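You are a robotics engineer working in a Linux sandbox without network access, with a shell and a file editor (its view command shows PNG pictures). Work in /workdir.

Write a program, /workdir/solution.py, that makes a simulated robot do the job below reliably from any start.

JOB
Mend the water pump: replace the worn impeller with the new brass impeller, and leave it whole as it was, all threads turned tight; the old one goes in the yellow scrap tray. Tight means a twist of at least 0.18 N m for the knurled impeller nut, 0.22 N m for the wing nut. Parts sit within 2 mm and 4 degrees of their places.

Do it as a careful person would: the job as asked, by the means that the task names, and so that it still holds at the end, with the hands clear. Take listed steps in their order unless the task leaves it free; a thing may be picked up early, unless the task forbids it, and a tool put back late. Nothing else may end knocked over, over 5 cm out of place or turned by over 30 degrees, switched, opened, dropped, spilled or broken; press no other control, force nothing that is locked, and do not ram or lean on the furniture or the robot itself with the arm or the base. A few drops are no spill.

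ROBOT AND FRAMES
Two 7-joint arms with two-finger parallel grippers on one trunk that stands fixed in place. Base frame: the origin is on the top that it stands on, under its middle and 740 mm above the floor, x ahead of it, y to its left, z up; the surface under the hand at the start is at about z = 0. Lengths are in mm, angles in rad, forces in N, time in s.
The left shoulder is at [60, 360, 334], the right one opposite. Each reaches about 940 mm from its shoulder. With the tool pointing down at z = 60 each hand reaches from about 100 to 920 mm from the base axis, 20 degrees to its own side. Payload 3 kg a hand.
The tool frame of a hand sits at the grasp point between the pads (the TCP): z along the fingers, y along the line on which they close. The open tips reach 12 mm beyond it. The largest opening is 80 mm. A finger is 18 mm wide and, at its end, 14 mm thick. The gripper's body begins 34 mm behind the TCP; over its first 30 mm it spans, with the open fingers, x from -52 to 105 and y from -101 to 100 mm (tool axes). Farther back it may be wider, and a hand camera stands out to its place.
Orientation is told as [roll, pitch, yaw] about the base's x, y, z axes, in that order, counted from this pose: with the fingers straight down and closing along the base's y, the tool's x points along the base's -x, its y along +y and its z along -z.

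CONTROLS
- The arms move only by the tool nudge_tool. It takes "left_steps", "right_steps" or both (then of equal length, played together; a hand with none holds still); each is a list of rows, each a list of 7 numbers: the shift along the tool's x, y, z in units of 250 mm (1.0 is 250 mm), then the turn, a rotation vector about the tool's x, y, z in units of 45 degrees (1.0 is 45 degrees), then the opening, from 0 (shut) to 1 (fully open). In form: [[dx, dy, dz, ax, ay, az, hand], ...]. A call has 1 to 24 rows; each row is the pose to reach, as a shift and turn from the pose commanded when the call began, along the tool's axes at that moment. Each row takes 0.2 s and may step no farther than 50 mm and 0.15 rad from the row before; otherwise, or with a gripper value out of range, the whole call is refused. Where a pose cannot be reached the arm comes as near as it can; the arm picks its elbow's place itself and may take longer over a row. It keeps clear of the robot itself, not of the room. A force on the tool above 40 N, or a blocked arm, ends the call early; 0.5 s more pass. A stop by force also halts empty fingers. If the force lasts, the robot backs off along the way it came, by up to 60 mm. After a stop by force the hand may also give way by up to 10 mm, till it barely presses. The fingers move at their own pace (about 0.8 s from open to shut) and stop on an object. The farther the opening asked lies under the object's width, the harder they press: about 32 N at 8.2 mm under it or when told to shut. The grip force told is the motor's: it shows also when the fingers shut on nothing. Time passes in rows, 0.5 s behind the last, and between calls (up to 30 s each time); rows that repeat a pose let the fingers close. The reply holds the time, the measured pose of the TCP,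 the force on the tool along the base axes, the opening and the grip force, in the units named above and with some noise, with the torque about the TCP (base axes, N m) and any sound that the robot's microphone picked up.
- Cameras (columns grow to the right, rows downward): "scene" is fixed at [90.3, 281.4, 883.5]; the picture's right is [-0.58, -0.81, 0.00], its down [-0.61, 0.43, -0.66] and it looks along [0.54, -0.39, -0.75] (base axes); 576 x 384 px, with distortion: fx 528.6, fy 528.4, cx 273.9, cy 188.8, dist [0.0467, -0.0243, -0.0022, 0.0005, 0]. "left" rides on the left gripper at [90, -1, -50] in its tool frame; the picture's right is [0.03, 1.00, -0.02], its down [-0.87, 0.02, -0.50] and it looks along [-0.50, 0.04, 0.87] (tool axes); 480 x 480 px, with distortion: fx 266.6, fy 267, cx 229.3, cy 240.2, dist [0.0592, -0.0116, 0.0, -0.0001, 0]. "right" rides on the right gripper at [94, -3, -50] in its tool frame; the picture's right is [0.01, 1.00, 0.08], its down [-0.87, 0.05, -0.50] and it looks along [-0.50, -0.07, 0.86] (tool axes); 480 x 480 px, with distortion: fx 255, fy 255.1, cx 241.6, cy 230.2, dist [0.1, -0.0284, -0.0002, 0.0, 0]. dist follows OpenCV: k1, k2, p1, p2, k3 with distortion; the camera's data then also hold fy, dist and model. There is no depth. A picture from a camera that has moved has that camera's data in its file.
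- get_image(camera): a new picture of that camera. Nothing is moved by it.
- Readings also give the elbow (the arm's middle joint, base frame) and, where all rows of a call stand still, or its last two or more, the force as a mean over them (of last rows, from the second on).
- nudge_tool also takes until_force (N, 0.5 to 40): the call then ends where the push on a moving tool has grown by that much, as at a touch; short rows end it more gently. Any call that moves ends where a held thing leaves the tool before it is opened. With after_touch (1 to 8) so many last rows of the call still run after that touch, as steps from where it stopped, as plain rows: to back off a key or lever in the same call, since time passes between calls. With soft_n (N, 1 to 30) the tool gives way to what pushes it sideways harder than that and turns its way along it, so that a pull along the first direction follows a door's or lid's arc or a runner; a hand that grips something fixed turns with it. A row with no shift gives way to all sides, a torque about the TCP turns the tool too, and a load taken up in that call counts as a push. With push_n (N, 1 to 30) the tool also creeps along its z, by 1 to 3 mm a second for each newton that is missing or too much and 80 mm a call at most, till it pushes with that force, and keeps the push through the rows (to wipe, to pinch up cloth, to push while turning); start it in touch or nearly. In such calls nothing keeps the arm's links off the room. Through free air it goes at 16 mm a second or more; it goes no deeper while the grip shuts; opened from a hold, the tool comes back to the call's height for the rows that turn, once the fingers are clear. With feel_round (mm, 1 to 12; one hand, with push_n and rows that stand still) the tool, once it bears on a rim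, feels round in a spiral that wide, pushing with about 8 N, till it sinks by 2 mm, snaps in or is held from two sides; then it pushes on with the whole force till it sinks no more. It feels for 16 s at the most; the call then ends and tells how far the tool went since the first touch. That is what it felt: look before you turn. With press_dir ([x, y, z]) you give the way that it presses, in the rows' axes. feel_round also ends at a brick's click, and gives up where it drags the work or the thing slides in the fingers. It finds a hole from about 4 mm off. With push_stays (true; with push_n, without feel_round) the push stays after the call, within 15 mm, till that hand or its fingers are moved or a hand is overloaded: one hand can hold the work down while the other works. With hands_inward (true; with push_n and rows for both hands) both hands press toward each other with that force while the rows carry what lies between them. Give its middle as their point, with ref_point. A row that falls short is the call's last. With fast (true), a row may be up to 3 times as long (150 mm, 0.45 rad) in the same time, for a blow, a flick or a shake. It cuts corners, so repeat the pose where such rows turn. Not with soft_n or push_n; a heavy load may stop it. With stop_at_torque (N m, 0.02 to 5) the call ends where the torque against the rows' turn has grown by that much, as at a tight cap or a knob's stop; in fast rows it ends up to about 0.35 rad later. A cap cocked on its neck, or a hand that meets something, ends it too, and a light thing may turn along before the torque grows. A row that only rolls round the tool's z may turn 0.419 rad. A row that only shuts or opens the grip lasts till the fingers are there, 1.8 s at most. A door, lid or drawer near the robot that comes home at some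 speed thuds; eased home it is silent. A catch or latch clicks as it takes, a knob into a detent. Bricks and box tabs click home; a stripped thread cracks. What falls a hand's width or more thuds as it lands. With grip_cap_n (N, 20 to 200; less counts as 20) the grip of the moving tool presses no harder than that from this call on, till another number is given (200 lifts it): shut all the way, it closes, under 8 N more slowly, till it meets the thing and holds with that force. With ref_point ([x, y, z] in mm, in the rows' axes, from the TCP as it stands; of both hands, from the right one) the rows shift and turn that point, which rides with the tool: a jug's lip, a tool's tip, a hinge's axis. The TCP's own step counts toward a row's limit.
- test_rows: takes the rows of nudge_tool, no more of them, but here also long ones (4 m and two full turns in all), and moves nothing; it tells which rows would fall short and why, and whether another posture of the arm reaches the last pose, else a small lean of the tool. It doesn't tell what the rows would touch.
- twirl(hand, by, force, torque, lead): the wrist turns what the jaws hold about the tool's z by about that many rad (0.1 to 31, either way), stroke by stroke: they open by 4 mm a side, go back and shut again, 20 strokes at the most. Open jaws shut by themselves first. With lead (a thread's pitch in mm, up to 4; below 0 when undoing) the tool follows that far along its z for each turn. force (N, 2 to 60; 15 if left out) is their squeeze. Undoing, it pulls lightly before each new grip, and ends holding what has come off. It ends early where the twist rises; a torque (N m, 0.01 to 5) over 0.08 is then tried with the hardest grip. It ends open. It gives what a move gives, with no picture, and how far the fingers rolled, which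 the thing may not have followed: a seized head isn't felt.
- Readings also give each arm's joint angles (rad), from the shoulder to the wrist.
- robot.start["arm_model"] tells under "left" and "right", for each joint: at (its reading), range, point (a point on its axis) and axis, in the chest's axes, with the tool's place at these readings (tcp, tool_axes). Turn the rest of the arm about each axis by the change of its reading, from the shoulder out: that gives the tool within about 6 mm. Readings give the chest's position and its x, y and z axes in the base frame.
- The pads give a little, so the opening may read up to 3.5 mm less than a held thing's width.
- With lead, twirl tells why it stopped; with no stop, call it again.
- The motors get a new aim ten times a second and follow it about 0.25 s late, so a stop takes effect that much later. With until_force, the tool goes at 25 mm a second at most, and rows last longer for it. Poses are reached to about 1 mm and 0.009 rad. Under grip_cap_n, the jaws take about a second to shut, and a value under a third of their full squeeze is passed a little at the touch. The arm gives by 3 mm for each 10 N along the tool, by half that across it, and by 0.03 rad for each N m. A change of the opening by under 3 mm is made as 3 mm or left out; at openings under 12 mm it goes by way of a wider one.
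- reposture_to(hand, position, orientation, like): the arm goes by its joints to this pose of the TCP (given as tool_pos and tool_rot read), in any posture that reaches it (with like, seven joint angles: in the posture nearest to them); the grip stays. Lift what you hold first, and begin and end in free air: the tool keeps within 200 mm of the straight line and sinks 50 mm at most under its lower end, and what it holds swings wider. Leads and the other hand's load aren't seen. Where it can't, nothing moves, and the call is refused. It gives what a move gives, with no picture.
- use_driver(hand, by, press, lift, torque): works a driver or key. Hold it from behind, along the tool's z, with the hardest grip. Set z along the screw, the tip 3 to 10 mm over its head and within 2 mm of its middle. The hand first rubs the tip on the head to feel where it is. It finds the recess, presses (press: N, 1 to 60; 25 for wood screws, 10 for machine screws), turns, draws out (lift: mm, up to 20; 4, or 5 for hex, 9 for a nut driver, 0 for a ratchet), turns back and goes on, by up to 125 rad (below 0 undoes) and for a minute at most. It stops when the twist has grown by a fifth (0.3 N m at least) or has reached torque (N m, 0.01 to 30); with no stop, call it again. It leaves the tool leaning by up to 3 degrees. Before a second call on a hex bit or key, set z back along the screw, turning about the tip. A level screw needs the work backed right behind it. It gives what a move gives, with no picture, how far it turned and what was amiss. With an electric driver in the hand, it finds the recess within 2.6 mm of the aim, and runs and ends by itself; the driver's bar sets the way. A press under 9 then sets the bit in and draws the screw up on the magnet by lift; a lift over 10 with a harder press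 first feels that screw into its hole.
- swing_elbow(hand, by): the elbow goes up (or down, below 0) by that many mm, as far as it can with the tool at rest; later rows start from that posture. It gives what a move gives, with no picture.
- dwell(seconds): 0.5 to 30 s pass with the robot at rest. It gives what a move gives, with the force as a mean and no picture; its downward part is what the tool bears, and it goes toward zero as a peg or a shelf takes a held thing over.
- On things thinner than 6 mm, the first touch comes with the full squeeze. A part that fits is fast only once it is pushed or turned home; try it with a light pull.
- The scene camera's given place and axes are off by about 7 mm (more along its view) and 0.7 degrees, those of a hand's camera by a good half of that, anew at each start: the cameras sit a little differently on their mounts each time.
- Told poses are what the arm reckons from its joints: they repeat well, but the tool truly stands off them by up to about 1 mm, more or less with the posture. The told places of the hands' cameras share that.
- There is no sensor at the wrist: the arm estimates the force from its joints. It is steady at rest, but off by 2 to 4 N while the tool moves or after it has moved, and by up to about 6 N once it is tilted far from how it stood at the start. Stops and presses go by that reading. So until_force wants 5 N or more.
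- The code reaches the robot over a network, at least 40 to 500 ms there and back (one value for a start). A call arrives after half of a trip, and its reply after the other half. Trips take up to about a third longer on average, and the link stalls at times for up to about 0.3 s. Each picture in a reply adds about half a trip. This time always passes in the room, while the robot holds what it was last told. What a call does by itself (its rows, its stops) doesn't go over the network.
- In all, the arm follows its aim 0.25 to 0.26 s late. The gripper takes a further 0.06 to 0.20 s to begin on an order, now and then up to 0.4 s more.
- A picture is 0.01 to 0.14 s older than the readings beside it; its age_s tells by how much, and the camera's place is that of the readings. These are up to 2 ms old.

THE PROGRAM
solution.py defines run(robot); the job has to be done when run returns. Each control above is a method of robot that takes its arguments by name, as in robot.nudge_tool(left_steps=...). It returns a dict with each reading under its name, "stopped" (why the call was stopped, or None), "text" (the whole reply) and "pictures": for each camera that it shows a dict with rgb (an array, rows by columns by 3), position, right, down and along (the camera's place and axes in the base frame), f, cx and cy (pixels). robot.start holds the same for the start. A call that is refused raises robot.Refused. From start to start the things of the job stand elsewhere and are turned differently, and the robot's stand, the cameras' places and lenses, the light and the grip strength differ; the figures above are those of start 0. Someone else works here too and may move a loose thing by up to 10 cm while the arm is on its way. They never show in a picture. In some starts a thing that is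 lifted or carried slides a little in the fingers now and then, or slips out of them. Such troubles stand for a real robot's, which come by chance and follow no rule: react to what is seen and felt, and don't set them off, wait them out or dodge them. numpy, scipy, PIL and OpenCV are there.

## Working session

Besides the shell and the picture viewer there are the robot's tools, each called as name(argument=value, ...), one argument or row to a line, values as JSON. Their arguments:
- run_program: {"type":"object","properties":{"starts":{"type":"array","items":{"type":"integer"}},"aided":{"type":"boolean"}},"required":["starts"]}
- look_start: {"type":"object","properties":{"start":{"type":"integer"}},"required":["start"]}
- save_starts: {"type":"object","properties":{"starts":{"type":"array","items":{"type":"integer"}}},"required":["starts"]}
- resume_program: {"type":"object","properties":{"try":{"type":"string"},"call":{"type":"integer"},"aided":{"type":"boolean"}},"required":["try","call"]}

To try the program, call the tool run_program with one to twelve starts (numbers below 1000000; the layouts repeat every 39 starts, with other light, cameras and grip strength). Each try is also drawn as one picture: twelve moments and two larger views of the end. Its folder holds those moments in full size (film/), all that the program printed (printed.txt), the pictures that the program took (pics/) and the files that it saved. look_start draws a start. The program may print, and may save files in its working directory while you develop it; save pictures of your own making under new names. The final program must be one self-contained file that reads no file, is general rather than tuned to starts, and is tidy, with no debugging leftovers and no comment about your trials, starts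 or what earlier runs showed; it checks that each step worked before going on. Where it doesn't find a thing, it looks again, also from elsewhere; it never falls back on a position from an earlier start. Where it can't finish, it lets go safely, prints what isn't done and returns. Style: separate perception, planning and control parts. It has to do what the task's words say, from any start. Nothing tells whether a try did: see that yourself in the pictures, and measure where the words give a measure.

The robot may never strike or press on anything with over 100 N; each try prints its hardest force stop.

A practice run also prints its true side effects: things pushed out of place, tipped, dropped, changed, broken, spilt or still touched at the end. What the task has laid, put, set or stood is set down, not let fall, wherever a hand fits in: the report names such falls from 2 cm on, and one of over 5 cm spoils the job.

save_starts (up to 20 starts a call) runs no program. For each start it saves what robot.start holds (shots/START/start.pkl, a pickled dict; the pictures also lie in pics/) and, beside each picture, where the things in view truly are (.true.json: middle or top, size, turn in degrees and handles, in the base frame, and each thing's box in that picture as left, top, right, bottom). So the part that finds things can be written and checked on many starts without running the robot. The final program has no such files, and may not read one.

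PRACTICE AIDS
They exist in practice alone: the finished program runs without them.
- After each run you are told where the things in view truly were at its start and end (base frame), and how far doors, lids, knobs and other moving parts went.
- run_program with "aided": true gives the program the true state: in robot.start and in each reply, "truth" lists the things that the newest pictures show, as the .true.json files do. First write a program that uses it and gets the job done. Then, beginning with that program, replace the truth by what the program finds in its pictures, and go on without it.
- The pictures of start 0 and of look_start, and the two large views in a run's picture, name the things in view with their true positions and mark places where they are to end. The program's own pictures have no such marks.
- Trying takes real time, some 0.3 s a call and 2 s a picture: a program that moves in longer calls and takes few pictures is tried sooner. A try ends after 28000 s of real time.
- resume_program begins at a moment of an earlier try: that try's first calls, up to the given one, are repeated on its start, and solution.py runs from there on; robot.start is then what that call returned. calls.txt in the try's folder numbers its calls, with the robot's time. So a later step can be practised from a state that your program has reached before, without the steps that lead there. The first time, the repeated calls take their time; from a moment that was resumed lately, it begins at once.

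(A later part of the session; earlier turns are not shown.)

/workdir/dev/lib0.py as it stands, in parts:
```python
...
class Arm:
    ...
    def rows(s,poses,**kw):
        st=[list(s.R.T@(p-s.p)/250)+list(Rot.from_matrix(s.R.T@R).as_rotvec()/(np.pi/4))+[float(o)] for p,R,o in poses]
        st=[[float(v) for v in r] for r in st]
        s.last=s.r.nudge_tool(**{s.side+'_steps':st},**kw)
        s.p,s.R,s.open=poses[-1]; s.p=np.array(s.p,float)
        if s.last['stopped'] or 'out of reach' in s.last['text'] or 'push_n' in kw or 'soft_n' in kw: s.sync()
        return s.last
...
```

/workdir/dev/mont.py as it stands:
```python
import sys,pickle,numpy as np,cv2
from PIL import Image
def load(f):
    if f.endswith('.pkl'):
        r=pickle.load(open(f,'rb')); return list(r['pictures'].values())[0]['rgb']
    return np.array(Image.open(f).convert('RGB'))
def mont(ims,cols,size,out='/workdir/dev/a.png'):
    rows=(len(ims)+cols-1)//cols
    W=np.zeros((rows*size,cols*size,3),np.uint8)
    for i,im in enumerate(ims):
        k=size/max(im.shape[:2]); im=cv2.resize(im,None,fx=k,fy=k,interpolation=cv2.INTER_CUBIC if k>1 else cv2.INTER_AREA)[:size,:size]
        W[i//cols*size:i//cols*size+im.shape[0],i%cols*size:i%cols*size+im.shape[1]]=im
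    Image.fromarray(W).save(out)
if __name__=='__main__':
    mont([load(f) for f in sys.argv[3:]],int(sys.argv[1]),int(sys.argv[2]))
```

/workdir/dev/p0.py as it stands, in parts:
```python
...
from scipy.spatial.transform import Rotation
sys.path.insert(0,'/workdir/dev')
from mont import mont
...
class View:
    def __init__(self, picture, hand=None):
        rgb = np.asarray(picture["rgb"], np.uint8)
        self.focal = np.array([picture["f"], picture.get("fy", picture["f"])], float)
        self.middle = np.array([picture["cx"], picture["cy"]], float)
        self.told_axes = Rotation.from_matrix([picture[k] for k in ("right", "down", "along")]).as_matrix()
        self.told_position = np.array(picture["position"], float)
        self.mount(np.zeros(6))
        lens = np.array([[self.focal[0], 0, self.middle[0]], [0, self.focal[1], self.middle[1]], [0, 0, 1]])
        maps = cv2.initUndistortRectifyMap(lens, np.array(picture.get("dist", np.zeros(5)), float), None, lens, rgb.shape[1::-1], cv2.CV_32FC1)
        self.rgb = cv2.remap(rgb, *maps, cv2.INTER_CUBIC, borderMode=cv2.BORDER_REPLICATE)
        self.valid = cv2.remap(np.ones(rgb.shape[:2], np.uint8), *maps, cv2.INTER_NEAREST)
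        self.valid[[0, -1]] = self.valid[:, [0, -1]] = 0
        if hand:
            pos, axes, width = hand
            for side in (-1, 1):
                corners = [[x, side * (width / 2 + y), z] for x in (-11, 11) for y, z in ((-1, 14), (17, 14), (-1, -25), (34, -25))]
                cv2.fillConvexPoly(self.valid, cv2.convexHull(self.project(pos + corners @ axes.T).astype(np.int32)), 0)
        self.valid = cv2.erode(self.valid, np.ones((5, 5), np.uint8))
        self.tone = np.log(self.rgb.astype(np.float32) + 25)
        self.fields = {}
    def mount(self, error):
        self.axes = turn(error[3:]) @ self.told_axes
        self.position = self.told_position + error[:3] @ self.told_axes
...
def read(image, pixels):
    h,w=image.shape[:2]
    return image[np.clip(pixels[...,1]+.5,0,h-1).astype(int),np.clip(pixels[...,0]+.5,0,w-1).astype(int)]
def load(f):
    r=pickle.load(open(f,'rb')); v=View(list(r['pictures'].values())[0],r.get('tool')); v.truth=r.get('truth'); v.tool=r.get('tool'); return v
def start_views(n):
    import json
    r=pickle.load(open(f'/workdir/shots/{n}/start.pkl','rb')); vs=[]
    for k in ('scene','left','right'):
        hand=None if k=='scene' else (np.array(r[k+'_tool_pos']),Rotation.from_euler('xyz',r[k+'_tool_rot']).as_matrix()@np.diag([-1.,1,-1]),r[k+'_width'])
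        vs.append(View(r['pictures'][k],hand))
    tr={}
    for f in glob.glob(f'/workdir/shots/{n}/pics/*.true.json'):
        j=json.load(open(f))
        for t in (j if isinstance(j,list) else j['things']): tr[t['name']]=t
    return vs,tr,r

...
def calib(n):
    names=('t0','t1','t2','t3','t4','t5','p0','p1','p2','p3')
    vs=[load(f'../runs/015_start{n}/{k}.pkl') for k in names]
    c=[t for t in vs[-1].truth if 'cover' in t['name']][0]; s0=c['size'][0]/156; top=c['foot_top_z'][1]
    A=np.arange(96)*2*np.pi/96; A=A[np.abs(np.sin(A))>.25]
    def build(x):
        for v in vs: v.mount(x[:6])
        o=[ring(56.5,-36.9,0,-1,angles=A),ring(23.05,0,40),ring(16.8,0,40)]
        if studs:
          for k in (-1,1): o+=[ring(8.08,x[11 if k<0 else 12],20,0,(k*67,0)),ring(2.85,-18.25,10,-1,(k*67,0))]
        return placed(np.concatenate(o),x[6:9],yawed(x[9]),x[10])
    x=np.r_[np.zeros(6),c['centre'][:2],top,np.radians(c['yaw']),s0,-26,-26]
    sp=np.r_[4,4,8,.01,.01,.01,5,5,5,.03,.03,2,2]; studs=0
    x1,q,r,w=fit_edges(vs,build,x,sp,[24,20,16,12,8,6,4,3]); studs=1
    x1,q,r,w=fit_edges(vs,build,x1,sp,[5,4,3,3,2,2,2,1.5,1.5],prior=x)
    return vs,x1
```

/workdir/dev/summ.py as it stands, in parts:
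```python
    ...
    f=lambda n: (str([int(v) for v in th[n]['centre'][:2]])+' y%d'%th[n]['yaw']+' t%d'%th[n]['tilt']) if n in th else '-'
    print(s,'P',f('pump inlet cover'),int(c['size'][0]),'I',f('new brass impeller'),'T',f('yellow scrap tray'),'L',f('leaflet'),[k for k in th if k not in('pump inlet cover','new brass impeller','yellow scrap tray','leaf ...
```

```bash
cd /workdir/src && cat > a_geometry.py <<'E'
"""Mend the water pump: open it, change the impeller for the brass one, and close it tight.

Lengths are in mm, angles in rad, and places in the robot's base frame. A hand pose is the
vector (x, y, z, lean x, lean y, yaw): fingers down, turned by yaw, then tipped by the lean.
"""

import math
from dataclasses import dataclass, replace

import cv2
import numpy as np
from scipy.spatial.transform import Rotation


class Setback(Exception):
    """A step did not work out; it may be tried again."""


class GiveUp(Exception):
    """The job cannot be finished."""


# --------------------------------------------------------------------------------------
# Geometry
# --------------------------------------------------------------------------------------

PI = math.pi
UP = np.array([0.0, 0.0, 1.0])
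FINGERS_DOWN = np.diag([-1.0, 1.0, -1.0])


def turn(vector):
    return Rotation.from_rotvec(vector).as_matrix()


def yawed(yaw):
    return turn([0, 0, yaw])


def heading(yaw):
    return np.array([math.cos(yaw), math.sin(yaw), 0.0])


def yaw_of(vector):
    return math.atan2(vector[1], vector[0])


def wrap(angle, period=2 * PI):
    return (angle + period / 2) % period - period / 2


def apart(a, b):
    """Distance between places as seen from above."""
    return np.linalg.norm(np.asarray(a)[..., :2] - np.asarray(b)[..., :2], axis=-1)


def grid(centre, reach, step):
    """Level square of places around a centre, as an array of rows by columns by 3."""
    line = np.arange(-(reach // step), reach // step + 1) * step
    x, y = np.meshgrid(line, line)
    return np.dstack([x, y, 0 * x]) + centre


def upright_pose(position, yaw):
    return np.array([*position, 0.0, 0.0, yaw])


def changed(pose, rise=0.0, z=None, yaw=None):
    pose = np.array(pose, float)
    pose[2] = (pose[2] if z is None else z) + rise
    pose[5] = pose[5] if yaw is None else yaw
    return pose


def hand_axes(pose):
    return turn([pose[3], pose[4], 0]) @ yawed(pose[5]) @ FINGERS_DOWN


def hand_pose(position, axes, yaw_near):
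    sine = np.cross(UP, -axes[:, 2])
    lean = sine / np.sinc(math.atan2(np.linalg.norm(sine), -axes[2, 2]) / PI)
    yaw = yaw_of(turn(-lean) @ -axes[:, 0])
    return np.array([*position, lean[0], lean[1], yaw_near + wrap(yaw - yaw_near)])


E
cat > b_shapes.py <<'E'
# --------------------------------------------------------------------------------------
# Shapes of the parts, at unit scale, with the origin in the middle of the foot
#
# An outline is an array of edge points, each with its place, its tangent and the normals
# of two faces. The edge shows where just one of these faces looks at the camera.
# --------------------------------------------------------------------------------------

PUMP_TOP = 181.9
STUD_OFFSET = 67.0
STUD_TOP = 163.7
SHAFT_TOP = 161.0
WING_THREAD = 7.0
SHAFT_THREAD = 8.3
PITCH = 1.15
TRAY_RIM = 29.0
TRAY_FLOOR = 4.0

TOP, WALL, BOTTOM, NO_FACE = (0, 1), (1, 0), (0, -1), (0, 0)


def ring(radius, z, angles, faces=(TOP, NO_FACE), x=0.0):
    """Level circle; its faces are given as (outward, upward) normals."""
    if np.isscalar(angles):
        angles = np.arange(angles) * 2 * PI / angles
    out = np.c_[np.cos(angles), np.sin(angles), 0 * angles]
    normals = [out * outward + UP * upward for outward, upward in faces]
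    return np.stack([out * radius + [x, 0, z], np.cross(UP, out), *normals], 1)


def line(start, end, count, face=UP, other=(0, 0, 0)):
    span = np.subtract(end, start)
    share = (np.arange(count)[:, None] + 0.5) / count
    rest = [0 * share + vector for vector in (span / np.linalg.norm(span), face, other)]
    return np.stack([start + share * span, *rest], 1)


def placed(outline, position, axes, scale=1.0):
    outline = outline @ axes.T
    outline[:, 0] = outline[:, 0] * scale + position
    return outline


def repeated(count, *outlines):
    outline = np.concatenate(outlines)
    return np.concatenate([placed(outline, 0, yawed(2 * PI * k / count)) for k in range(count)])


def barrel(radius, low, high, count):
    """The two side lines of a cylinder, wherever it is seen from."""
    half = PI / 16
    side = line((radius, 0, low), (radius, 0, high), count, heading(half), heading(-half))
    return repeated(16, side)


def lathed(profile, count):
    """The rings of a convex turned body, from its (radius, z) profile going up."""
    normals = np.diff(profile, axis=0)[:, ::-1] * [1, -1]
    rings = zip(profile[1:], normals, normals[1:])
    return np.concatenate([ring(*corner, count, faces) for corner, *faces in rings])


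def wing_outline():
    corners = np.array([(5.6, 0, 10.2), (10.6, 0, 19.1), (16.1, 0, 19.9), (18.7, 0, 16.7),
                        (17.6, 0, 11.0), (8.2, 0, 1.8)])
    across = np.array([0, 1.8, 0])
    edges = [line(corner - across, corner + across, 1) for corner in corners[1:3]]
    for k, (start, end, count) in enumerate(zip(corners, corners[1:], (4, 4, 2, 1, 3))):
        rim = np.cross(end - start, across)
        for side in (across, -across):
            edges.append(line(start + side, end + side, count, rim, side * (k > 2)))
    return repeated(2, *edges)


def vane_outline():
    radii = np.arange(14.0, 39.0, 3.0)
    tops = [radius * heading(-0.04 * (39 - radius)) + 11.7 * UP for radius in radii]
    return repeated(6, *[line(start, end, 1) for start, end in zip(tops, tops[1:])])


COVER_RINGS = np.concatenate([
    repeated(2, ring(56.5, 9.3, np.linspace(0.26, PI - 0.26, 32), (TOP, WALL))),
    ring(23.05, 46.2, 24), ring(16.8, 46.2, 32)])
COVER_EARS = repeated(
    2, ring(11.0, 9.4, np.linspace(-1.7, 1.7, 12), (TOP, WALL), STUD_OFFSET),
    line((57, 10, 9.4), (63, 10, 9.4), 3, UP, (0, 1, 0)),
    line((57, -10, 9.4), (63, -10, 9.4), 3, UP, (0, -1, 0)),
    ring(4.6, 9.4, 10, x=STUD_OFFSET))
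WING_HUB = ring(8.08, 10.2, 20)
IMPELLER_RINGS = np.concatenate([
    lathed([(0, 0), (40.5, 0), (40.5, 2.5), (0, 2.5)], 40),
    ring(11.5, 26.1, 20), ring(6.0, 26.1, 14)])


@dataclass(frozen=True, eq=False)
class Kind:
    """What is known of a kind of part."""
    outline: np.ndarray
    period: float       # it looks the same after this turn; 0 if it is round
    discs: tuple        # (x, radius, height) of upright cylinders that contain it
    width: float        # between the pads
    tips: float         # height of the finger tips that hold it
    seat: float         # height of its foot over the bench in the whole pump
    thread: float       # length of thread that it is screwed down by
    entry: float        # height at which its foot meets the stud or shaft

    @property
    def height(self):
        return max(height for _, _, height in self.discs)

    @property
    def radius(self):
        return max(abs(x) + radius for x, radius, _ in self.discs)


COVER = Kind(
    outline=np.concatenate([COVER_RINGS, COVER_EARS]), period=PI,
    discs=((0, 57, 16), (0, 24, 46.2), (67, 11, 10), (-67, 11, 10)),
    width=46.0, tips=28.0, seat=135.7, thread=0.0, entry=STUD_TOP - 3)
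WING_NUT = Kind(
    outline=np.concatenate([WING_HUB, ring(4.6, 10.2, 14), wing_outline()]), period=PI,
    discs=((0, 19, 19.9),),
    width=15.5, tips=2.5, seat=145.2, thread=WING_THREAD, entry=STUD_TOP)
KNURLED_NUT = Kind(
    outline=np.concatenate([
        ring(11.6, 0, 24, (BOTTOM, WALL)), barrel(11.6, 0, 12, 3), ring(11.6, 12, 24),
        lathed([(11.0, 12), (10.2, 14.3), (8.2, 16.6), (4.8, 18.3), (0, 19)], 24)]), period=0.0,
    discs=((0, 12, 19.0),),
    width=22.3, tips=3.0, seat=148.5, thread=SHAFT_THREAD, entry=SHAFT_TOP)
IMPELLER = Kind(
    outline=np.concatenate([IMPELLER_RINGS, vane_outline()]), period=PI / 3,
    discs=((0, 41, 12), (0, 12, 26.1)),
    width=23.0, tips=14.5, seat=122.4, thread=0.0, entry=SHAFT_TOP)


E
cat > c_vision.py <<'E'
# --------------------------------------------------------------------------------------
# Perception: pictures and edges
# --------------------------------------------------------------------------------------

def blurred(image, sigma):
    return cv2.GaussianBlur(np.asarray(image, np.float32), (0, 0), sigma)


def nearest(image, pixels):
    rows = np.clip(pixels[..., 1] + 0.5, 0, image.shape[0] - 1).astype(int)
    columns = np.clip(pixels[..., 0] + 0.5, 0, image.shape[1] - 1).astype(int)
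    return image[rows, columns]


def sampled(image, pixels):
    return cv2.remap(image, pixels.astype(np.float32), None, cv2.INTER_LINEAR)


class View:
    """A picture freed of lens distortion, with the camera that took it."""

    def __init__(self, picture):
        rgb = np.asarray(picture["rgb"], np.uint8)
        fx, fy, cx, cy = picture["f"], picture.get("fy", picture["f"]), picture["cx"], picture["cy"]
        self.focal, self.middle = np.array([fx, fy]), np.array([cx, cy])
        self.told_position = np.array(picture["position"], float)
        self.told_axes = np.array([picture[name] for name in ("right", "down", "along")])
        self.position, self.axes = self.told_position, self.told_axes
        lens = np.array([[fx, 0, cx], [0, fy, cy], [0, 0, 1]])
        bend = np.array(picture.get("dist", np.zeros(5)), float)
        maps = cv2.initUndistortRectifyMap(lens, bend, None, lens, rgb.shape[1::-1], cv2.CV_32FC1)
        rgb = cv2.remap(rgb, *maps, cv2.INTER_CUBIC, borderMode=cv2.BORDER_REPLICATE)
        inside = cv2.remap(np.ones(rgb.shape[:2], np.uint8), *maps, cv2.INTER_NEAREST)
        self.valid = cv2.erode(inside, np.ones((5, 5)), borderValue=0)
        self.tone = np.log(rgb.astype(np.float32) + 25)
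        smooth = blurred(self.tone, 0.8)
        gx, gy = (cv2.Sobel(smooth, cv2.CV_32F, k, 1 - k, scale=0.125) for k in (1, 0))
        xx, yy, xy = (gx * gx).sum(2), (gy * gy).sum(2), (gx * gy).sum(2)
        self.grain = np.dstack([xx - yy, 2 * xy]) / (xx + yy + 0.06 ** 2)[..., None]

    def correct(self, mount):
        """Apply the camera's mounting error: a shift and a turn in its own axes."""
        self.position = self.told_position + mount[:3] @ self.told_axes
        self.axes = turn(mount[3:]) @ self.told_axes

    def project(self, points):
        local = (points - self.position) @ self.axes.T
        return local[..., :2] / np.maximum(local[..., 2:], 1) * self.focal + self.middle

    def shows(self, points):
        return nearest(self.valid, self.project(points)) > 0

    def covered_by(self, corners):
        """Mask of the pixels that a convex body takes up."""
        hull = cv2.convexHull(np.clip(self.project(corners), -1e4, 1e4).round().astype(np.int32))
        return cv2.fillConvexPoly(np.zeros_like(self.valid), hull, 1) > 0

    def hide_fingers(self, pose, width):
        for side in (-1, 1):
            corners = [(x, side * (width / 2 + y), z) for x in (-11, 11)
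                       for y, z in ((-1, 13), (17, 13), (-1, -25), (34, -25))]
            self.valid[self.covered_by(pose[:3] + corners @ hand_axes(pose).T)] = 0

    def edges_of(self, outline, shifts=0.0):
        """Pixels, picture normals and visibility of an outline's points."""
        points = outline[:, 0] + shifts
        pixels = self.project(points)
        along = self.project(points + 0.1 * outline[:, 1]) - pixels
        along /= np.hypot(along[..., :1], along[..., 1:]) + 1e-9
        first, second = (np.einsum("...k,...k", self.position - points, outline[:, k]) > 0
                         for k in (2, 3))
        visible = (first != second) & (nearest(self.valid, pixels) > 0)
        return pixels, along[..., ::-1] * [-1, 1], visible


def edge_scores(views, outline, positions, slack=0.0):
    """How well the pictures' edges run along the outline at each position, from -1 to 1."""
    total, count = np.zeros(len(positions)), np.zeros(len(positions))
    for view in views:
        distance = np.linalg.norm(positions.mean(0) - view.position)
        grain = blurred(view.grain, 0.5 + 0.4 * slack * view.focal[0] / distance)
        for first in range(0, len(positions), 500):
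            batch = slice(first, first + 500)
            pixels, normals, visible = view.edges_of(outline, positions[batch, None])
            seen, nx, ny = nearest(grain, pixels), normals[..., 0], normals[..., 1]
            agreement = seen[..., 0] * (nx * nx - ny * ny) + seen[..., 1] * 2 * nx * ny
            total[batch] += (agreement * visible).sum(1)
            count[batch] += visible.sum(1)
    return total / np.maximum(count, max(0.6 * count.max(), 15))


def nearby_edges(view, outline, reach):
    """For each outline point the best edge within reach pixels: place, normal and weight."""
    pixels, normals, visible = view.edges_of(outline)
    steps = np.arange(-reach - 1.5, reach + 1.6, 0.5)
    path = pixels[:, None] + steps[None, :, None] * normals[:, None]
    aside = (normals[:, ::-1] * [1, -1])[:, None]
    tone = sum(sampled(view.tone, path + k * aside) for k in (-1, 0, 1)) / 3
    slope = np.linalg.norm(tone[:, 4:] + tone[:, 3:-1] - tone[:, 1:-3] - tone[:, :-4], axis=2) / 3
    before, peak, after, steps = slope[:, :-2], slope[:, 1:-1], slope[:, 2:], steps[3:-3]
    merit = (peak >= before) * (peak > after) * peak * np.exp(-1.4 * (steps / reach) ** 2)
    best = np.arange(len(merit)), merit.argmax(1)
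    before, peak, after = before[best], peak[best], after[best]
    between = 0.25 * (before - after) / np.minimum(before - 2 * peak + after, -1e-6)
    offset = steps[best[1]] + np.clip(between, -0.25, 0.25)
    weight = visible * (merit[best] > 0) * peak ** 2 / (peak ** 2 + 0.04 ** 2)
    return pixels + offset[:, None] * normals, normals, weight


def fit_edges(views, build, guess, spread, reaches):
    """Adjust the parameters of build(parameters) until its outline lies on the edges."""
    guess, spread = np.array(guess, float), np.array(spread, float)
    values = guess.copy()

    def misses(parameters, edges):
        points = build(parameters)[:, 0]
        return np.concatenate([((view.project(points) - pixels) * normals).sum(1)
                               for view, (pixels, normals, _) in zip(views, edges)])

    for reach in reaches:
        outline = build(values)
        edges = [nearby_edges(view, outline, reach) for view in views]
        strength = np.concatenate([weight for _, _, weight in edges])
        miss = misses(values, edges)
        slopes = np.array([misses(values + d, edges) - miss for d in np.diag(spread / 1e3)]).T * 1e3
        step = np.zeros(len(values))
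        for _ in range(4):
            weighted = slopes.T * strength / (1 + (4 * (miss + slopes @ step) / reach) ** 2)
            step = -np.linalg.solve(weighted @ slopes + np.eye(len(values)),
                                    weighted @ miss + (values - guess) / spread)
        values = values + step * spread
    return values


def peaks(scores, positions, spacing, count):
    """Indices of the best scores whose positions keep a distance from each other."""
    scores, chosen = scores.copy(), []
    while len(chosen) < count and np.isfinite(scores.max()):
        chosen.append(int(scores.argmax()))
        scores[np.linalg.norm(positions - positions[chosen[-1]], axis=1) < spacing] = -np.inf
    return chosen


E
cd ../dev && cat > env.py <<'E'
import sys,glob,pickle,time
sys.path.insert(0,'/workdir/dev')
from mont import mont
for f in sorted(glob.glob('/workdir/src/*.py')): exec(compile(open(f).read(),f,'exec'),globals())
np.set_printoptions(suppress=True,precision=2,linewidth=220)
def load(f,mount=None):
    r=pickle.load(open(f,'rb')); v=View(list(r['pictures'].values())[0]); v.truth=r.get('truth'); v.tool=r.get('tool'); v.rec=r
    if v.tool: v.pose=hand_pose(v.tool[0],v.tool[1],0); v.hide_fingers(v.pose,v.tool[2])
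    if mount is None: mount=r.get('mount')
    if mount is not None: v.correct(mount)
    return v
def rgb(v): return (np.exp(v.tone)-25).round().clip(0,255).astype(np.uint8)
def draw(v,o,k=500,box=None,col=(255,0,0)):
    px,n,seen=v.edges_of(o)
    im=rgb(v); im[v.valid==0]=im[v.valid==0]*.7
    c=(px.max(0)+px.min(0))/2; h=int(box or (px.max(0)-px.min(0)).max()*.6+5)
    M=np.array([[k/2/h,0,k/2-c[0]*k/2/h],[0,k/2/h,k/2-c[1]*k/2/h]])
    im=cv2.warpAffine(im,M,(k,k),flags=cv2.INTER_CUBIC)
    for p in px[seen]: cv2.circle(im,tuple(int(round(a)) for a in M@[*p,1]),1,col,-1)
    return im
def TT(v,n,near=None):
    ts=[t for t in v.truth if n in t['name']]
    if not ts: return None
    near=v.tool[0] if near is None else near
    return min(ts,key=lambda t:np.linalg.norm(np.array(t['centre'])-near))
E
cat > t_parts.py <<'E'
import p0
from env import *
ims=[]
for n in (0,1,5,8,12):
    _,p=p0.calib(n); s=p[10]; z0=p[8]-181.9*s
    vs=[load(f'../runs/015_start{n}/t{k}.pkl',p[:6]) for k in range(6)]
    if n==0: vs+=[load(f'../runs/003_start0/a{k}.pkl',p[:6]) for k in (7,8)]+[load('../runs/012_start0/h0.pkl',p[:6])]; P0=p
    t=TT(vs[1],'new')
    def build(x):
        g=x[4:]
        radii=np.arange(14.,39,2); tops=[r*heading(g[0]-g[1]*(39-r)-g[2]*(39-r)**2/1e3)+(g[3]+g[4]*(39-r)/25)*UP for r in radii]
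        o=np.concatenate([repeated(6,*[line(a,b,1) for a,b in zip(tops,tops[1:])]),lathed([(0,0),(g[5],0),(g[5],g[6]),(0,g[6])],60),ring(g[7],g[9],24),ring(g[8],g[9],16)])
        return placed(o,x[:3],yawed(x[3]),s)
    x=np.r_[t['centre'][:2],z0,np.radians(t['yaw']),0,.04,0,11.7,0,40.5,2.5,11.5,6,26.1]
    x1=fit_edges(vs,build,x,[2,2,.01,.001,.05,.005,.3,2,2,1,1,1,1,2],[3,3,2,2,2,1.5,1.5])
    print(n,x1[:4]-x[:4],(x1[4:]*[10,100,1,1,1,1,1,1,1,1]))
    if n==0: ims+=[draw(v,build(x1),500) for v in vs[-3:]]
p=P0; s=p[10]; z0=p[8]-181.9*s
for f in ('010_start0/f5','010_start0/f4','010_start0/f2','010_start0/f1'):
    v=load('../runs/'+f+'.pkl',p[:6]); t=TT(v,'knurled')
    build=lambda x: placed(KNURLED_NUT.outline,x[:3],np.eye(3),s)
    x=np.r_[t['centre'][:2],t['foot_top_z'][0]]; x1=fit_edges([v],build,x,[2,2,.3],[4,3,2,2]); print(x1-x); ims.append(draw(v,build(x1),500))
v=load('../runs/010_start0/f0.pkl',p[:6]); t=TT(v,'cover')
build=lambda x: placed(COVER.outline,x[:3],yawed(x[3]),s)
x=np.r_[t['centre'][:2],z0,np.radians(t['yaw'])]; x1=fit_edges([v],build,x,[2,2,2,.05],[4,3,2,2]); print(x1-x); ims.append(draw(v,build(x1),500))
mont(ims,4,500)
E
python3 t_parts.py
```

```text
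0 [ 1.07  0.26  0.   -0.  ] [-0.33  3.97 -0.18 10.18  0.06 40.    3.08 11.37  5.46 25.83]
1 [-0.77 -0.5   0.   -0.  ] [-0.43  3.83 -0.13  8.7  -0.98 39.94  2.87 11.54  5.68 25.29]
5 [ 0.03 -0.31  0.   -0.  ] [-0.31  3.8  -0.14  8.84 -1.25 40.12  3.37 11.46  5.33 25.6 ]
8 [-1.59  0.67  0.   -0.  ] [-0.24  3.84 -0.17 10.4  -1.19 40.16  4.49 11.58  5.   26.74]
12 [ 1.38 -0.87 -0.   -0.  ] [-0.42  3.8  -0.12  8.07 -1.6  40.42  2.34 11.61  4.92 24.84]
[0.52 0.93 0.04]
[-0.28  1.15  0.1 ]
[ 0.18 -1.42  0.28]
[ 0.15 -0.19  0.14]
[ 0.48  0.4  -0.49  0.  ]
```

View /workdir/dev/a.png

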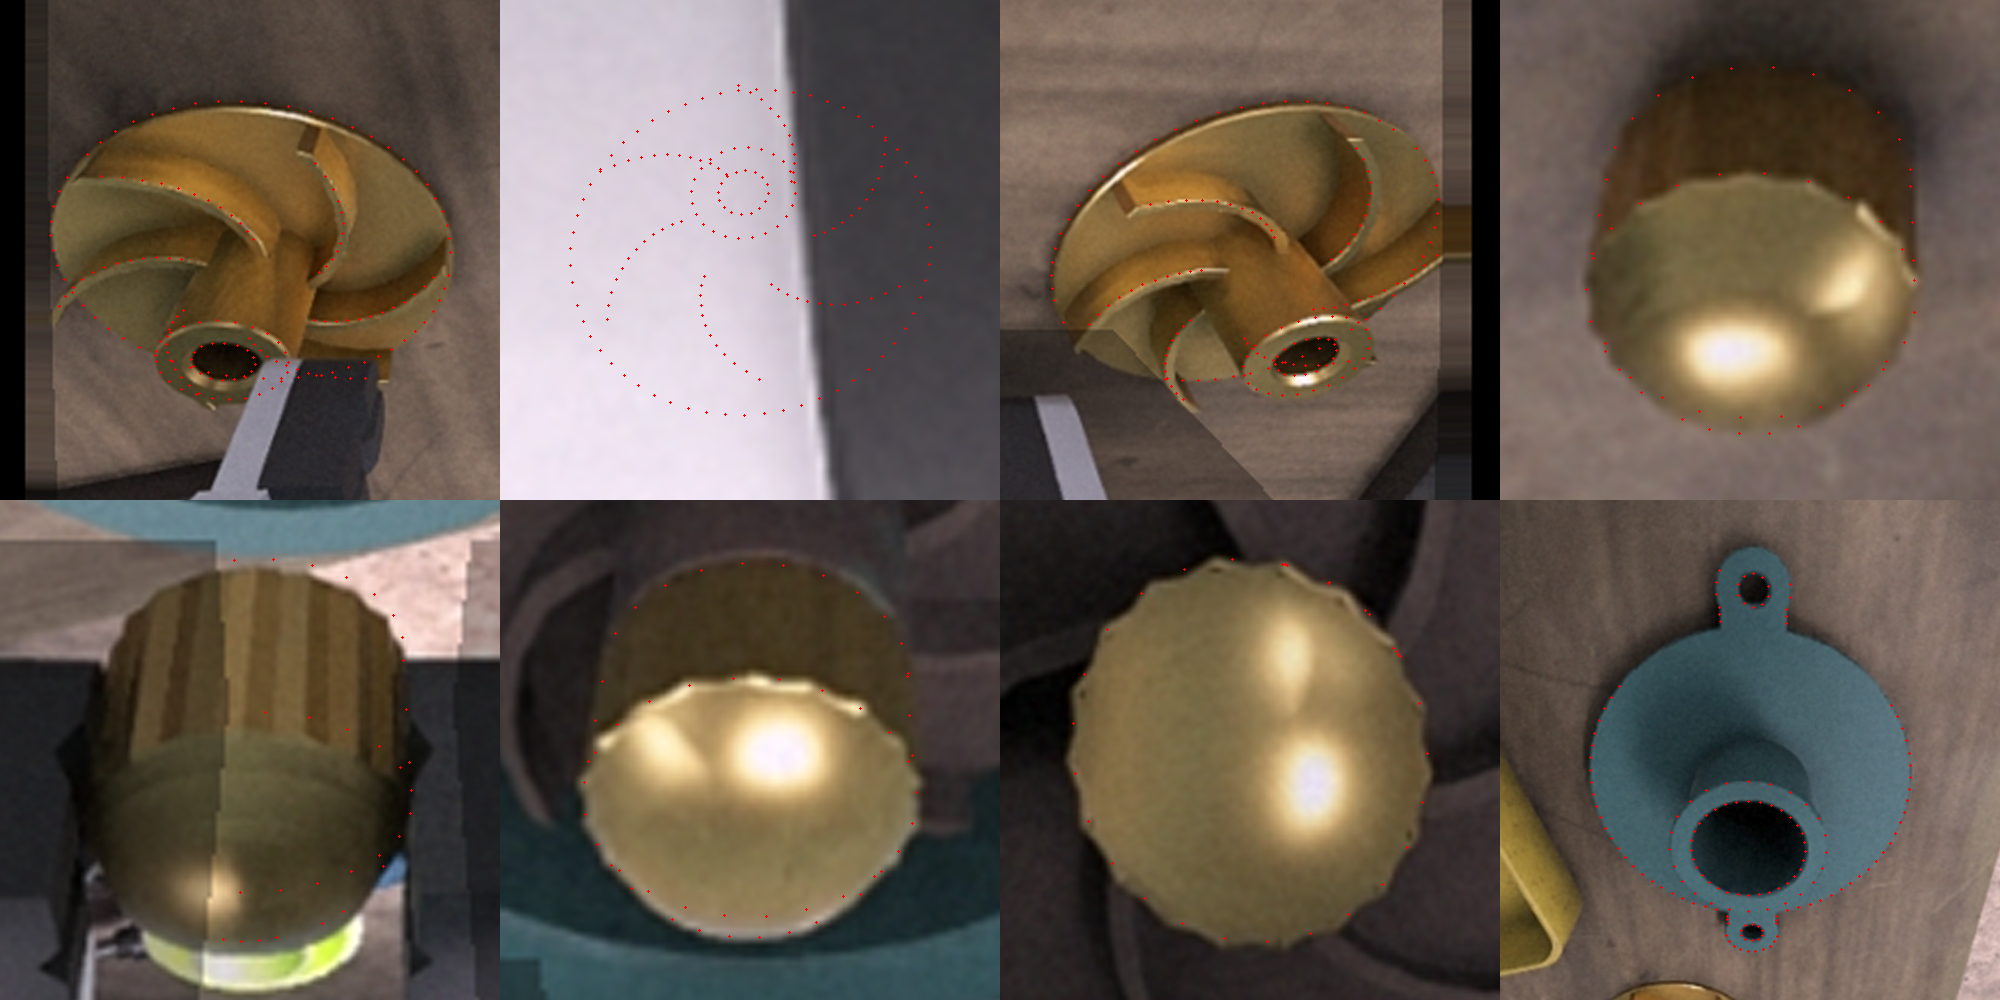

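```bash
cd /workdir/src && python3 - <<'E'
s=open('b_shapes.py').read()
s=s.replace("heading(-0.04 * (39 - radius)) + 11.7 * UP","heading(-0.036 * (40.3 - radius)) + 10.2 * UP")
s=s.replace("""lathed([(0, 0), (40.5, 0), (40.5, 2.5), (0, 2.5)], 40),
    ring(11.5, 26.1, 20), ring(6.0, 26.1, 14)])""","""lathed([(0, 0), (40.1, 0), (40.1, 3.0), (0, 3.0)], 40),
    ring(11.45, 25.9, 20), ring(5.5, 25.9, 14)])""")
open('b_shapes.py','w').write(s)
E
cat > d_scene.py <<'E'
# --------------------------------------------------------------------------------------
# Perception: the pump, the bench and the loose things
# --------------------------------------------------------------------------------------

@dataclass
class Pump:
    """The pump's foot on the bench. Its studs lie along its x, its outlet toward its -y."""
    position: np.ndarray
    yaw: float
    scale: float

    def at(self, x, y, z):
        return self.position + yawed(self.yaw) @ (x, y, z) * self.scale

    def cover_outline(self, outline):
        return placed(outline, self.at(0, 0, COVER.seat), yawed(self.yaw), self.scale)


@dataclass(eq=False)
class Part:
    name: str
    kind: Kind
    scale: float
    seat: np.ndarray
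    position: np.ndarray
    axes: np.ndarray

    @property
    def yaw(self):
        return yaw_of(self.axes[:, 0])

    @property
    def rise(self):
        return self.position[2] - self.seat[2]

    @property
    def on_pump(self):
        return apart(self.position, self.seat) < 4 and self.rise > -4

    def outline(self):
        return placed(self.kind.outline, self.position, self.axes, self.scale)


@dataclass
class Tray:
    position: np.ndarray
    yaw: float
    side: float

    def holds(self, points):
        local = (points - self.position) @ yawed(self.yaw)
        return np.abs(local[..., :2]).max(-1) < self.side / 2


def tealness(view, points):
    tone = nearest(blurred(view.tone, 1.2), view.project(points))
    return tone[..., 1] - tone[..., 0]


def pump_candidates(views, count):
    """Places where the pictures show an upright teal body of the pump's size, best first."""
    places = grid((300, 0, 0), 750, 10)
    feet = places.reshape(-1, 3)
    body = [45 * heading(k * PI / 6) + z * UP for k in range(12) for z in (125, 150)]
    body += [(-35, y, z) for y in (-30, 0, 30) for z in (50, 90)]
    beside = [(0, y, z) for y in (-85, 85) for z in (50, 100, 150)]
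    beside += [r * heading(a) + z * UP for a in (-1, -0.35, 0.35, 1) for r, z in ((90, 160), (-90, 20))]
    votes = np.zeros(len(feet))
    for view in views:
        away = (feet - view.position) * [1, 1, 0] / (apart(feet, view.position)[:, None] + 1e-6)
        frames = np.stack([away, np.cross(UP, away), 0 * away + UP], 1)
        levels = []
        for pattern, rank in ((body, 6), (beside, 8)):
            points = feet[:, None] + np.array(pattern) @ frames
            shown = view.shows(points)
            level = np.sort(np.where(shown, tealness(view, points), np.inf), 1)[:, rank]
            levels.append(np.where(shown.mean(1) > 0.7, level, np.nan))
        votes += np.clip(np.nan_to_num(levels[0] - levels[1]), -0.05, 0.35)
    votes = blurred(votes.reshape(places.shape[:2]), 1).ravel()
    return feet[peaks(votes, feet, 120, count)]


def stud_outline(rises=(0.5, 0.5)):
    """Wing nut hubs and stud ends, in the cover's frame."""
    end = ring(2.85, STUD_TOP - COVER.seat, 10, (TOP, WALL))
    return np.concatenate([
        placed(outline, (x, 0, z), np.eye(3)) for x, rise in zip((-STUD_OFFSET, STUD_OFFSET), rises)
        for outline, z in ((end, 0), (WING_HUB, WING_NUT.seat - COVER.seat + rise))])


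def stud_yaw(views, pump):
    outline = np.concatenate([stud_outline(), COVER_EARS])
    yaws = np.arange(0, PI, 0.02)
    foot = pump.at(0, 0, COVER.seat)[None]
    scores = [edge_scores(views, placed(outline, 0, yawed(yaw), pump.scale), foot, 2)[0]
              for yaw in yaws]
    return yaws[np.argmax(scores)]


def sight_pump(view, spot):
    """The pump near a spot, roughly, from one picture; None if it is not there."""
    best = (-1, None)
    for scale in np.arange(0.92, 1.22, 0.04):
        feet = grid(spot + COVER.seat * scale * UP, 75, 3).reshape(-1, 3)
        scores = edge_scores([view], placed(COVER_RINGS, 0, np.eye(3), scale), feet, 4)
        best = max(best, (scores.max(), (*feet[scores.argmax(), :2], 0, scale)))
    *position, scale = fit_edges([view], lambda v: Pump(v[:3], 0, v[3]).cover_outline(COVER_RINGS),
                                 best[1], (5, 5, 6, 0.05), (6, 5, 4, 3, 2))
    pump = Pump(np.array(position), 0, scale)
    pump.yaw = stud_yaw([view], pump)
    return pump if match([view], pump.cover_outline(COVER_RINGS)) > 0.2 else None


def measure_pump(views, pump, mount):
    """Fit the pump and the camera's mounting error to pictures from all round it."""
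    def build(values):
        for view in views:
            view.correct(values[:6])
        studs = [stud_outline(values[11:])] if len(values) > 11 else []
        return Pump(values[6:9], *values[9:11]).cover_outline(np.concatenate([COVER_RINGS, *studs]))

    spread = [5, 5, 9, 0.01, 0.01, 0.01, 8, 8, 8, 0.03, 0.05]
    values = fit_edges(views, build, [*mount, *pump.position, pump.yaw, pump.scale], spread,
                       (20, 16, 12, 10, 8, 6, 4, 3))
    values[9] = stud_yaw(views, Pump(values[6:9], *values[9:11]))
    values = fit_edges(views, build, [*values, 0.5, 0.5], spread + [2, 2], (4, 3, 3, 2, 2, 1.5, 1.5))
    if match(views, build(values)) < 0.2:
        raise Setback("the pictures of the pump do not agree")
    either_way = [Pump(values[6:9], values[9] + half, values[10]) for half in (0, PI)]
    return max(either_way, key=lambda way: outlet_shown(views, way)), values[:6]


def outlet_shown(views, pump):
    pipe = np.array([pump.at(-18, -y, 128) for y in range(70, 110, 5)])
    return np.median(np.concatenate([tealness(view, pipe)[view.shows(pipe)] for view in views]))


def morphed(mask, operation, cells):
    disc = cv2.getStructuringElement(cv2.MORPH_ELLIPSE, (int(cells) | 1,) * 2)
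    return cv2.morphologyEx(mask.astype(np.uint8), operation, disc)


class Bench:
    """Map of the bench: bare wood is where its grain agrees between the pictures."""
    CELL = 2.5

    def __init__(self, views, pump):
        self.z = pump.position[2]
        self.places = grid(pump.position, 600, self.CELL)
        body = [pump.at(*(80 * heading(k * PI / 6) + z * UP)) for k in range(12) for z in (0, 165)]
        tones, shown = [], []
        for view in views:
            pixels = view.project(self.places)
            tones.append(sampled(blurred(view.tone, 0.7), pixels))
            shown.append(nearest((view.valid > 0) & ~view.covered_by(np.array(body)), pixels))
        tones, shown = np.array(tones), np.array(shown)
        self.wood = self.commonest(tones[shown & (apart(self.places, pump.position) < 190)])
        shade = (tones - self.wood).mean(-1)
        tint = np.linalg.norm(tones - self.wood - shade[..., None], axis=-1)
        wooden = shown & (np.abs(shade) < 0.4) & (tint < 0.14)
        self.top = (self.agreement(shade, wooden) > 0.45) & wooden.any(0)
        self.add_top(apart(self.places, pump.position) < 115 * pump.scale)

    @staticmethod
    def commonest(tones):
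        tones = tones[::len(tones) // 600 + 1]
        alike = np.linalg.norm(tones[:, None] - tones, axis=2) < 0.2
        return tones[alike[alike.sum(1).argmax()]].mean(0)

    @staticmethod
    def agreement(shades, masks):
        grains = []
        masks = [morphed(mask, cv2.MORPH_ERODE, 3) for mask in masks]
        for shade, mask in zip(shades, masks):
            grain = (shade - blurred(shade * mask, 3) / (blurred(mask, 3) + 1e-3)) * mask
            grains.append(grain / np.sqrt(blurred(grain ** 2, 4) / (blurred(mask, 4) + 1e-3) + 1e-5))
        power = sum(grain ** 2 for grain in grains)
        others = np.maximum(np.sum(masks, 0, dtype=int) - 1, 0)
        return blurred(sum(grains) ** 2 - power, 5) / (blurred(power * others, 5) + 0.5)

    def add_top(self, cells):
        """Count the cells under a known thing as part of the top."""
        top = morphed(self.top | cells, cv2.MORPH_CLOSE, 25 / self.CELL)
        labels = cv2.connectedComponents(morphed(top, cv2.MORPH_OPEN, 30 / self.CELL))[1]
        self.top = labels == labels[len(labels) // 2, len(labels) // 2]

    def depths(self, mask):
        return cv2.distanceTransform(mask.astype(np.uint8), cv2.DIST_L2, 5) * self.CELL

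    def room(self, points):
        """Distance from the points to where the known top ends."""
        return nearest(self.depths(self.top), (points - self.places[0, 0])[..., :2] / self.CELL)

    def standing_things(self):
        """Upright cylinders (x, y, radius, top) for whatever hides a piece of the top."""
        corners = cv2.boxPoints(cv2.minAreaRect(cv2.findNonZero(self.top.astype(np.uint8))))
        whole = cv2.fillConvexPoly(np.zeros(self.top.shape, np.uint8), corners.astype(np.int32), 1)
        hidden = morphed((whole > 0) & ~self.top, cv2.MORPH_OPEN, 45 / self.CELL)
        depths = (self.depths(~self.top) * hidden)[::4, ::4]
        rim = (depths > 0) & (depths < 70)
        return np.c_[self.places[::4, ::4][rim][:, :2], np.full(rim.sum(), 3), self.z + 3.5 * depths[rim]]


def find_tray(views, bench):
    """The yellow square on the bench, or None."""
    rim = bench.places + TRAY_RIM * UP
    found = []
    for view in views:
        tone = sampled(view.tone, view.project(rim)) - bench.wood
        shown = view.shows(rim)
        yellow = blurred((tone[..., :2].min(2) - tone[..., 2]) * shown, 0.8)
        full = cv2.medianBlur((np.clip(yellow, 0, 2) * 120).astype(np.uint8), 45).max() / 120
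        filled = np.zeros(yellow.shape, np.uint8)
        mask = morphed(yellow > max(0.5 * full, 0.12), cv2.MORPH_CLOSE, 3)
        cv2.drawContours(filled, cv2.findContours(mask, cv2.RETR_EXTERNAL, 1)[0], -1, 1, -1)
        core = morphed(filled, cv2.MORPH_OPEN, 108 / bench.CELL)
        for contour in cv2.findContours(core, cv2.RETR_EXTERNAL, 1)[0]:
            centre = rim[0, 0] + [*np.multiply(cv2.minAreaRect(contour)[0], bench.CELL), 0]
            found.append(fit_tray(view, centre))
    score, tray = max(found, key=lambda pair: pair[0], default=(0, None))
    return tray if score > 0.3 else None


def fit_tray(view, centre):
    square = repeated(4, line((0.5, -0.38, 0), (0.5, 0.38, 0), 12))

    def build(values):
        return placed(square, (*values[:2], centre[2]), yawed(values[2]), values[3])

    def yellow(yaw):
        tone = nearest(view.tone, view.project(build([*centre[:2], yaw, 132])[:, 0]))
        return (tone[:, 1] - tone[:, 2]).mean()

    guess = [*centre[:2], max(np.arange(0, PI / 2, 0.04), key=yellow), 150]
    x, y, yaw, side = values = fit_edges([view], build, guess, (8, 8, 0.2, 15), (9, 7, 5, 3, 2))
    score = match([view], build(values)) * view.shows(build(values)[:, 0]).mean()
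    return score, Tray(np.array([x, y, centre[2] - TRAY_RIM]), yaw, side)


def match(views, outline):
    """How well a placed outline lies on the pictures' edges."""
    centre = outline[:, 0].mean(0)
    return edge_scores(views, placed(outline, -centre, np.eye(3)), centre[None])[0]


def search_part(views, part, feet, step, count):
    """The likeliest poses of an upright part among the given places, best first."""
    period = part.kind.period
    turns = max(1, round(period * part.kind.radius / (1.5 * step)))
    stances = [yawed(part.yaw + period * (k - turns // 2) / turns) for k in range(turns)]
    scores = np.array([edge_scores(views, placed(part.kind.outline, 0, axes, part.scale), feet, step)
                       for axes in stances])
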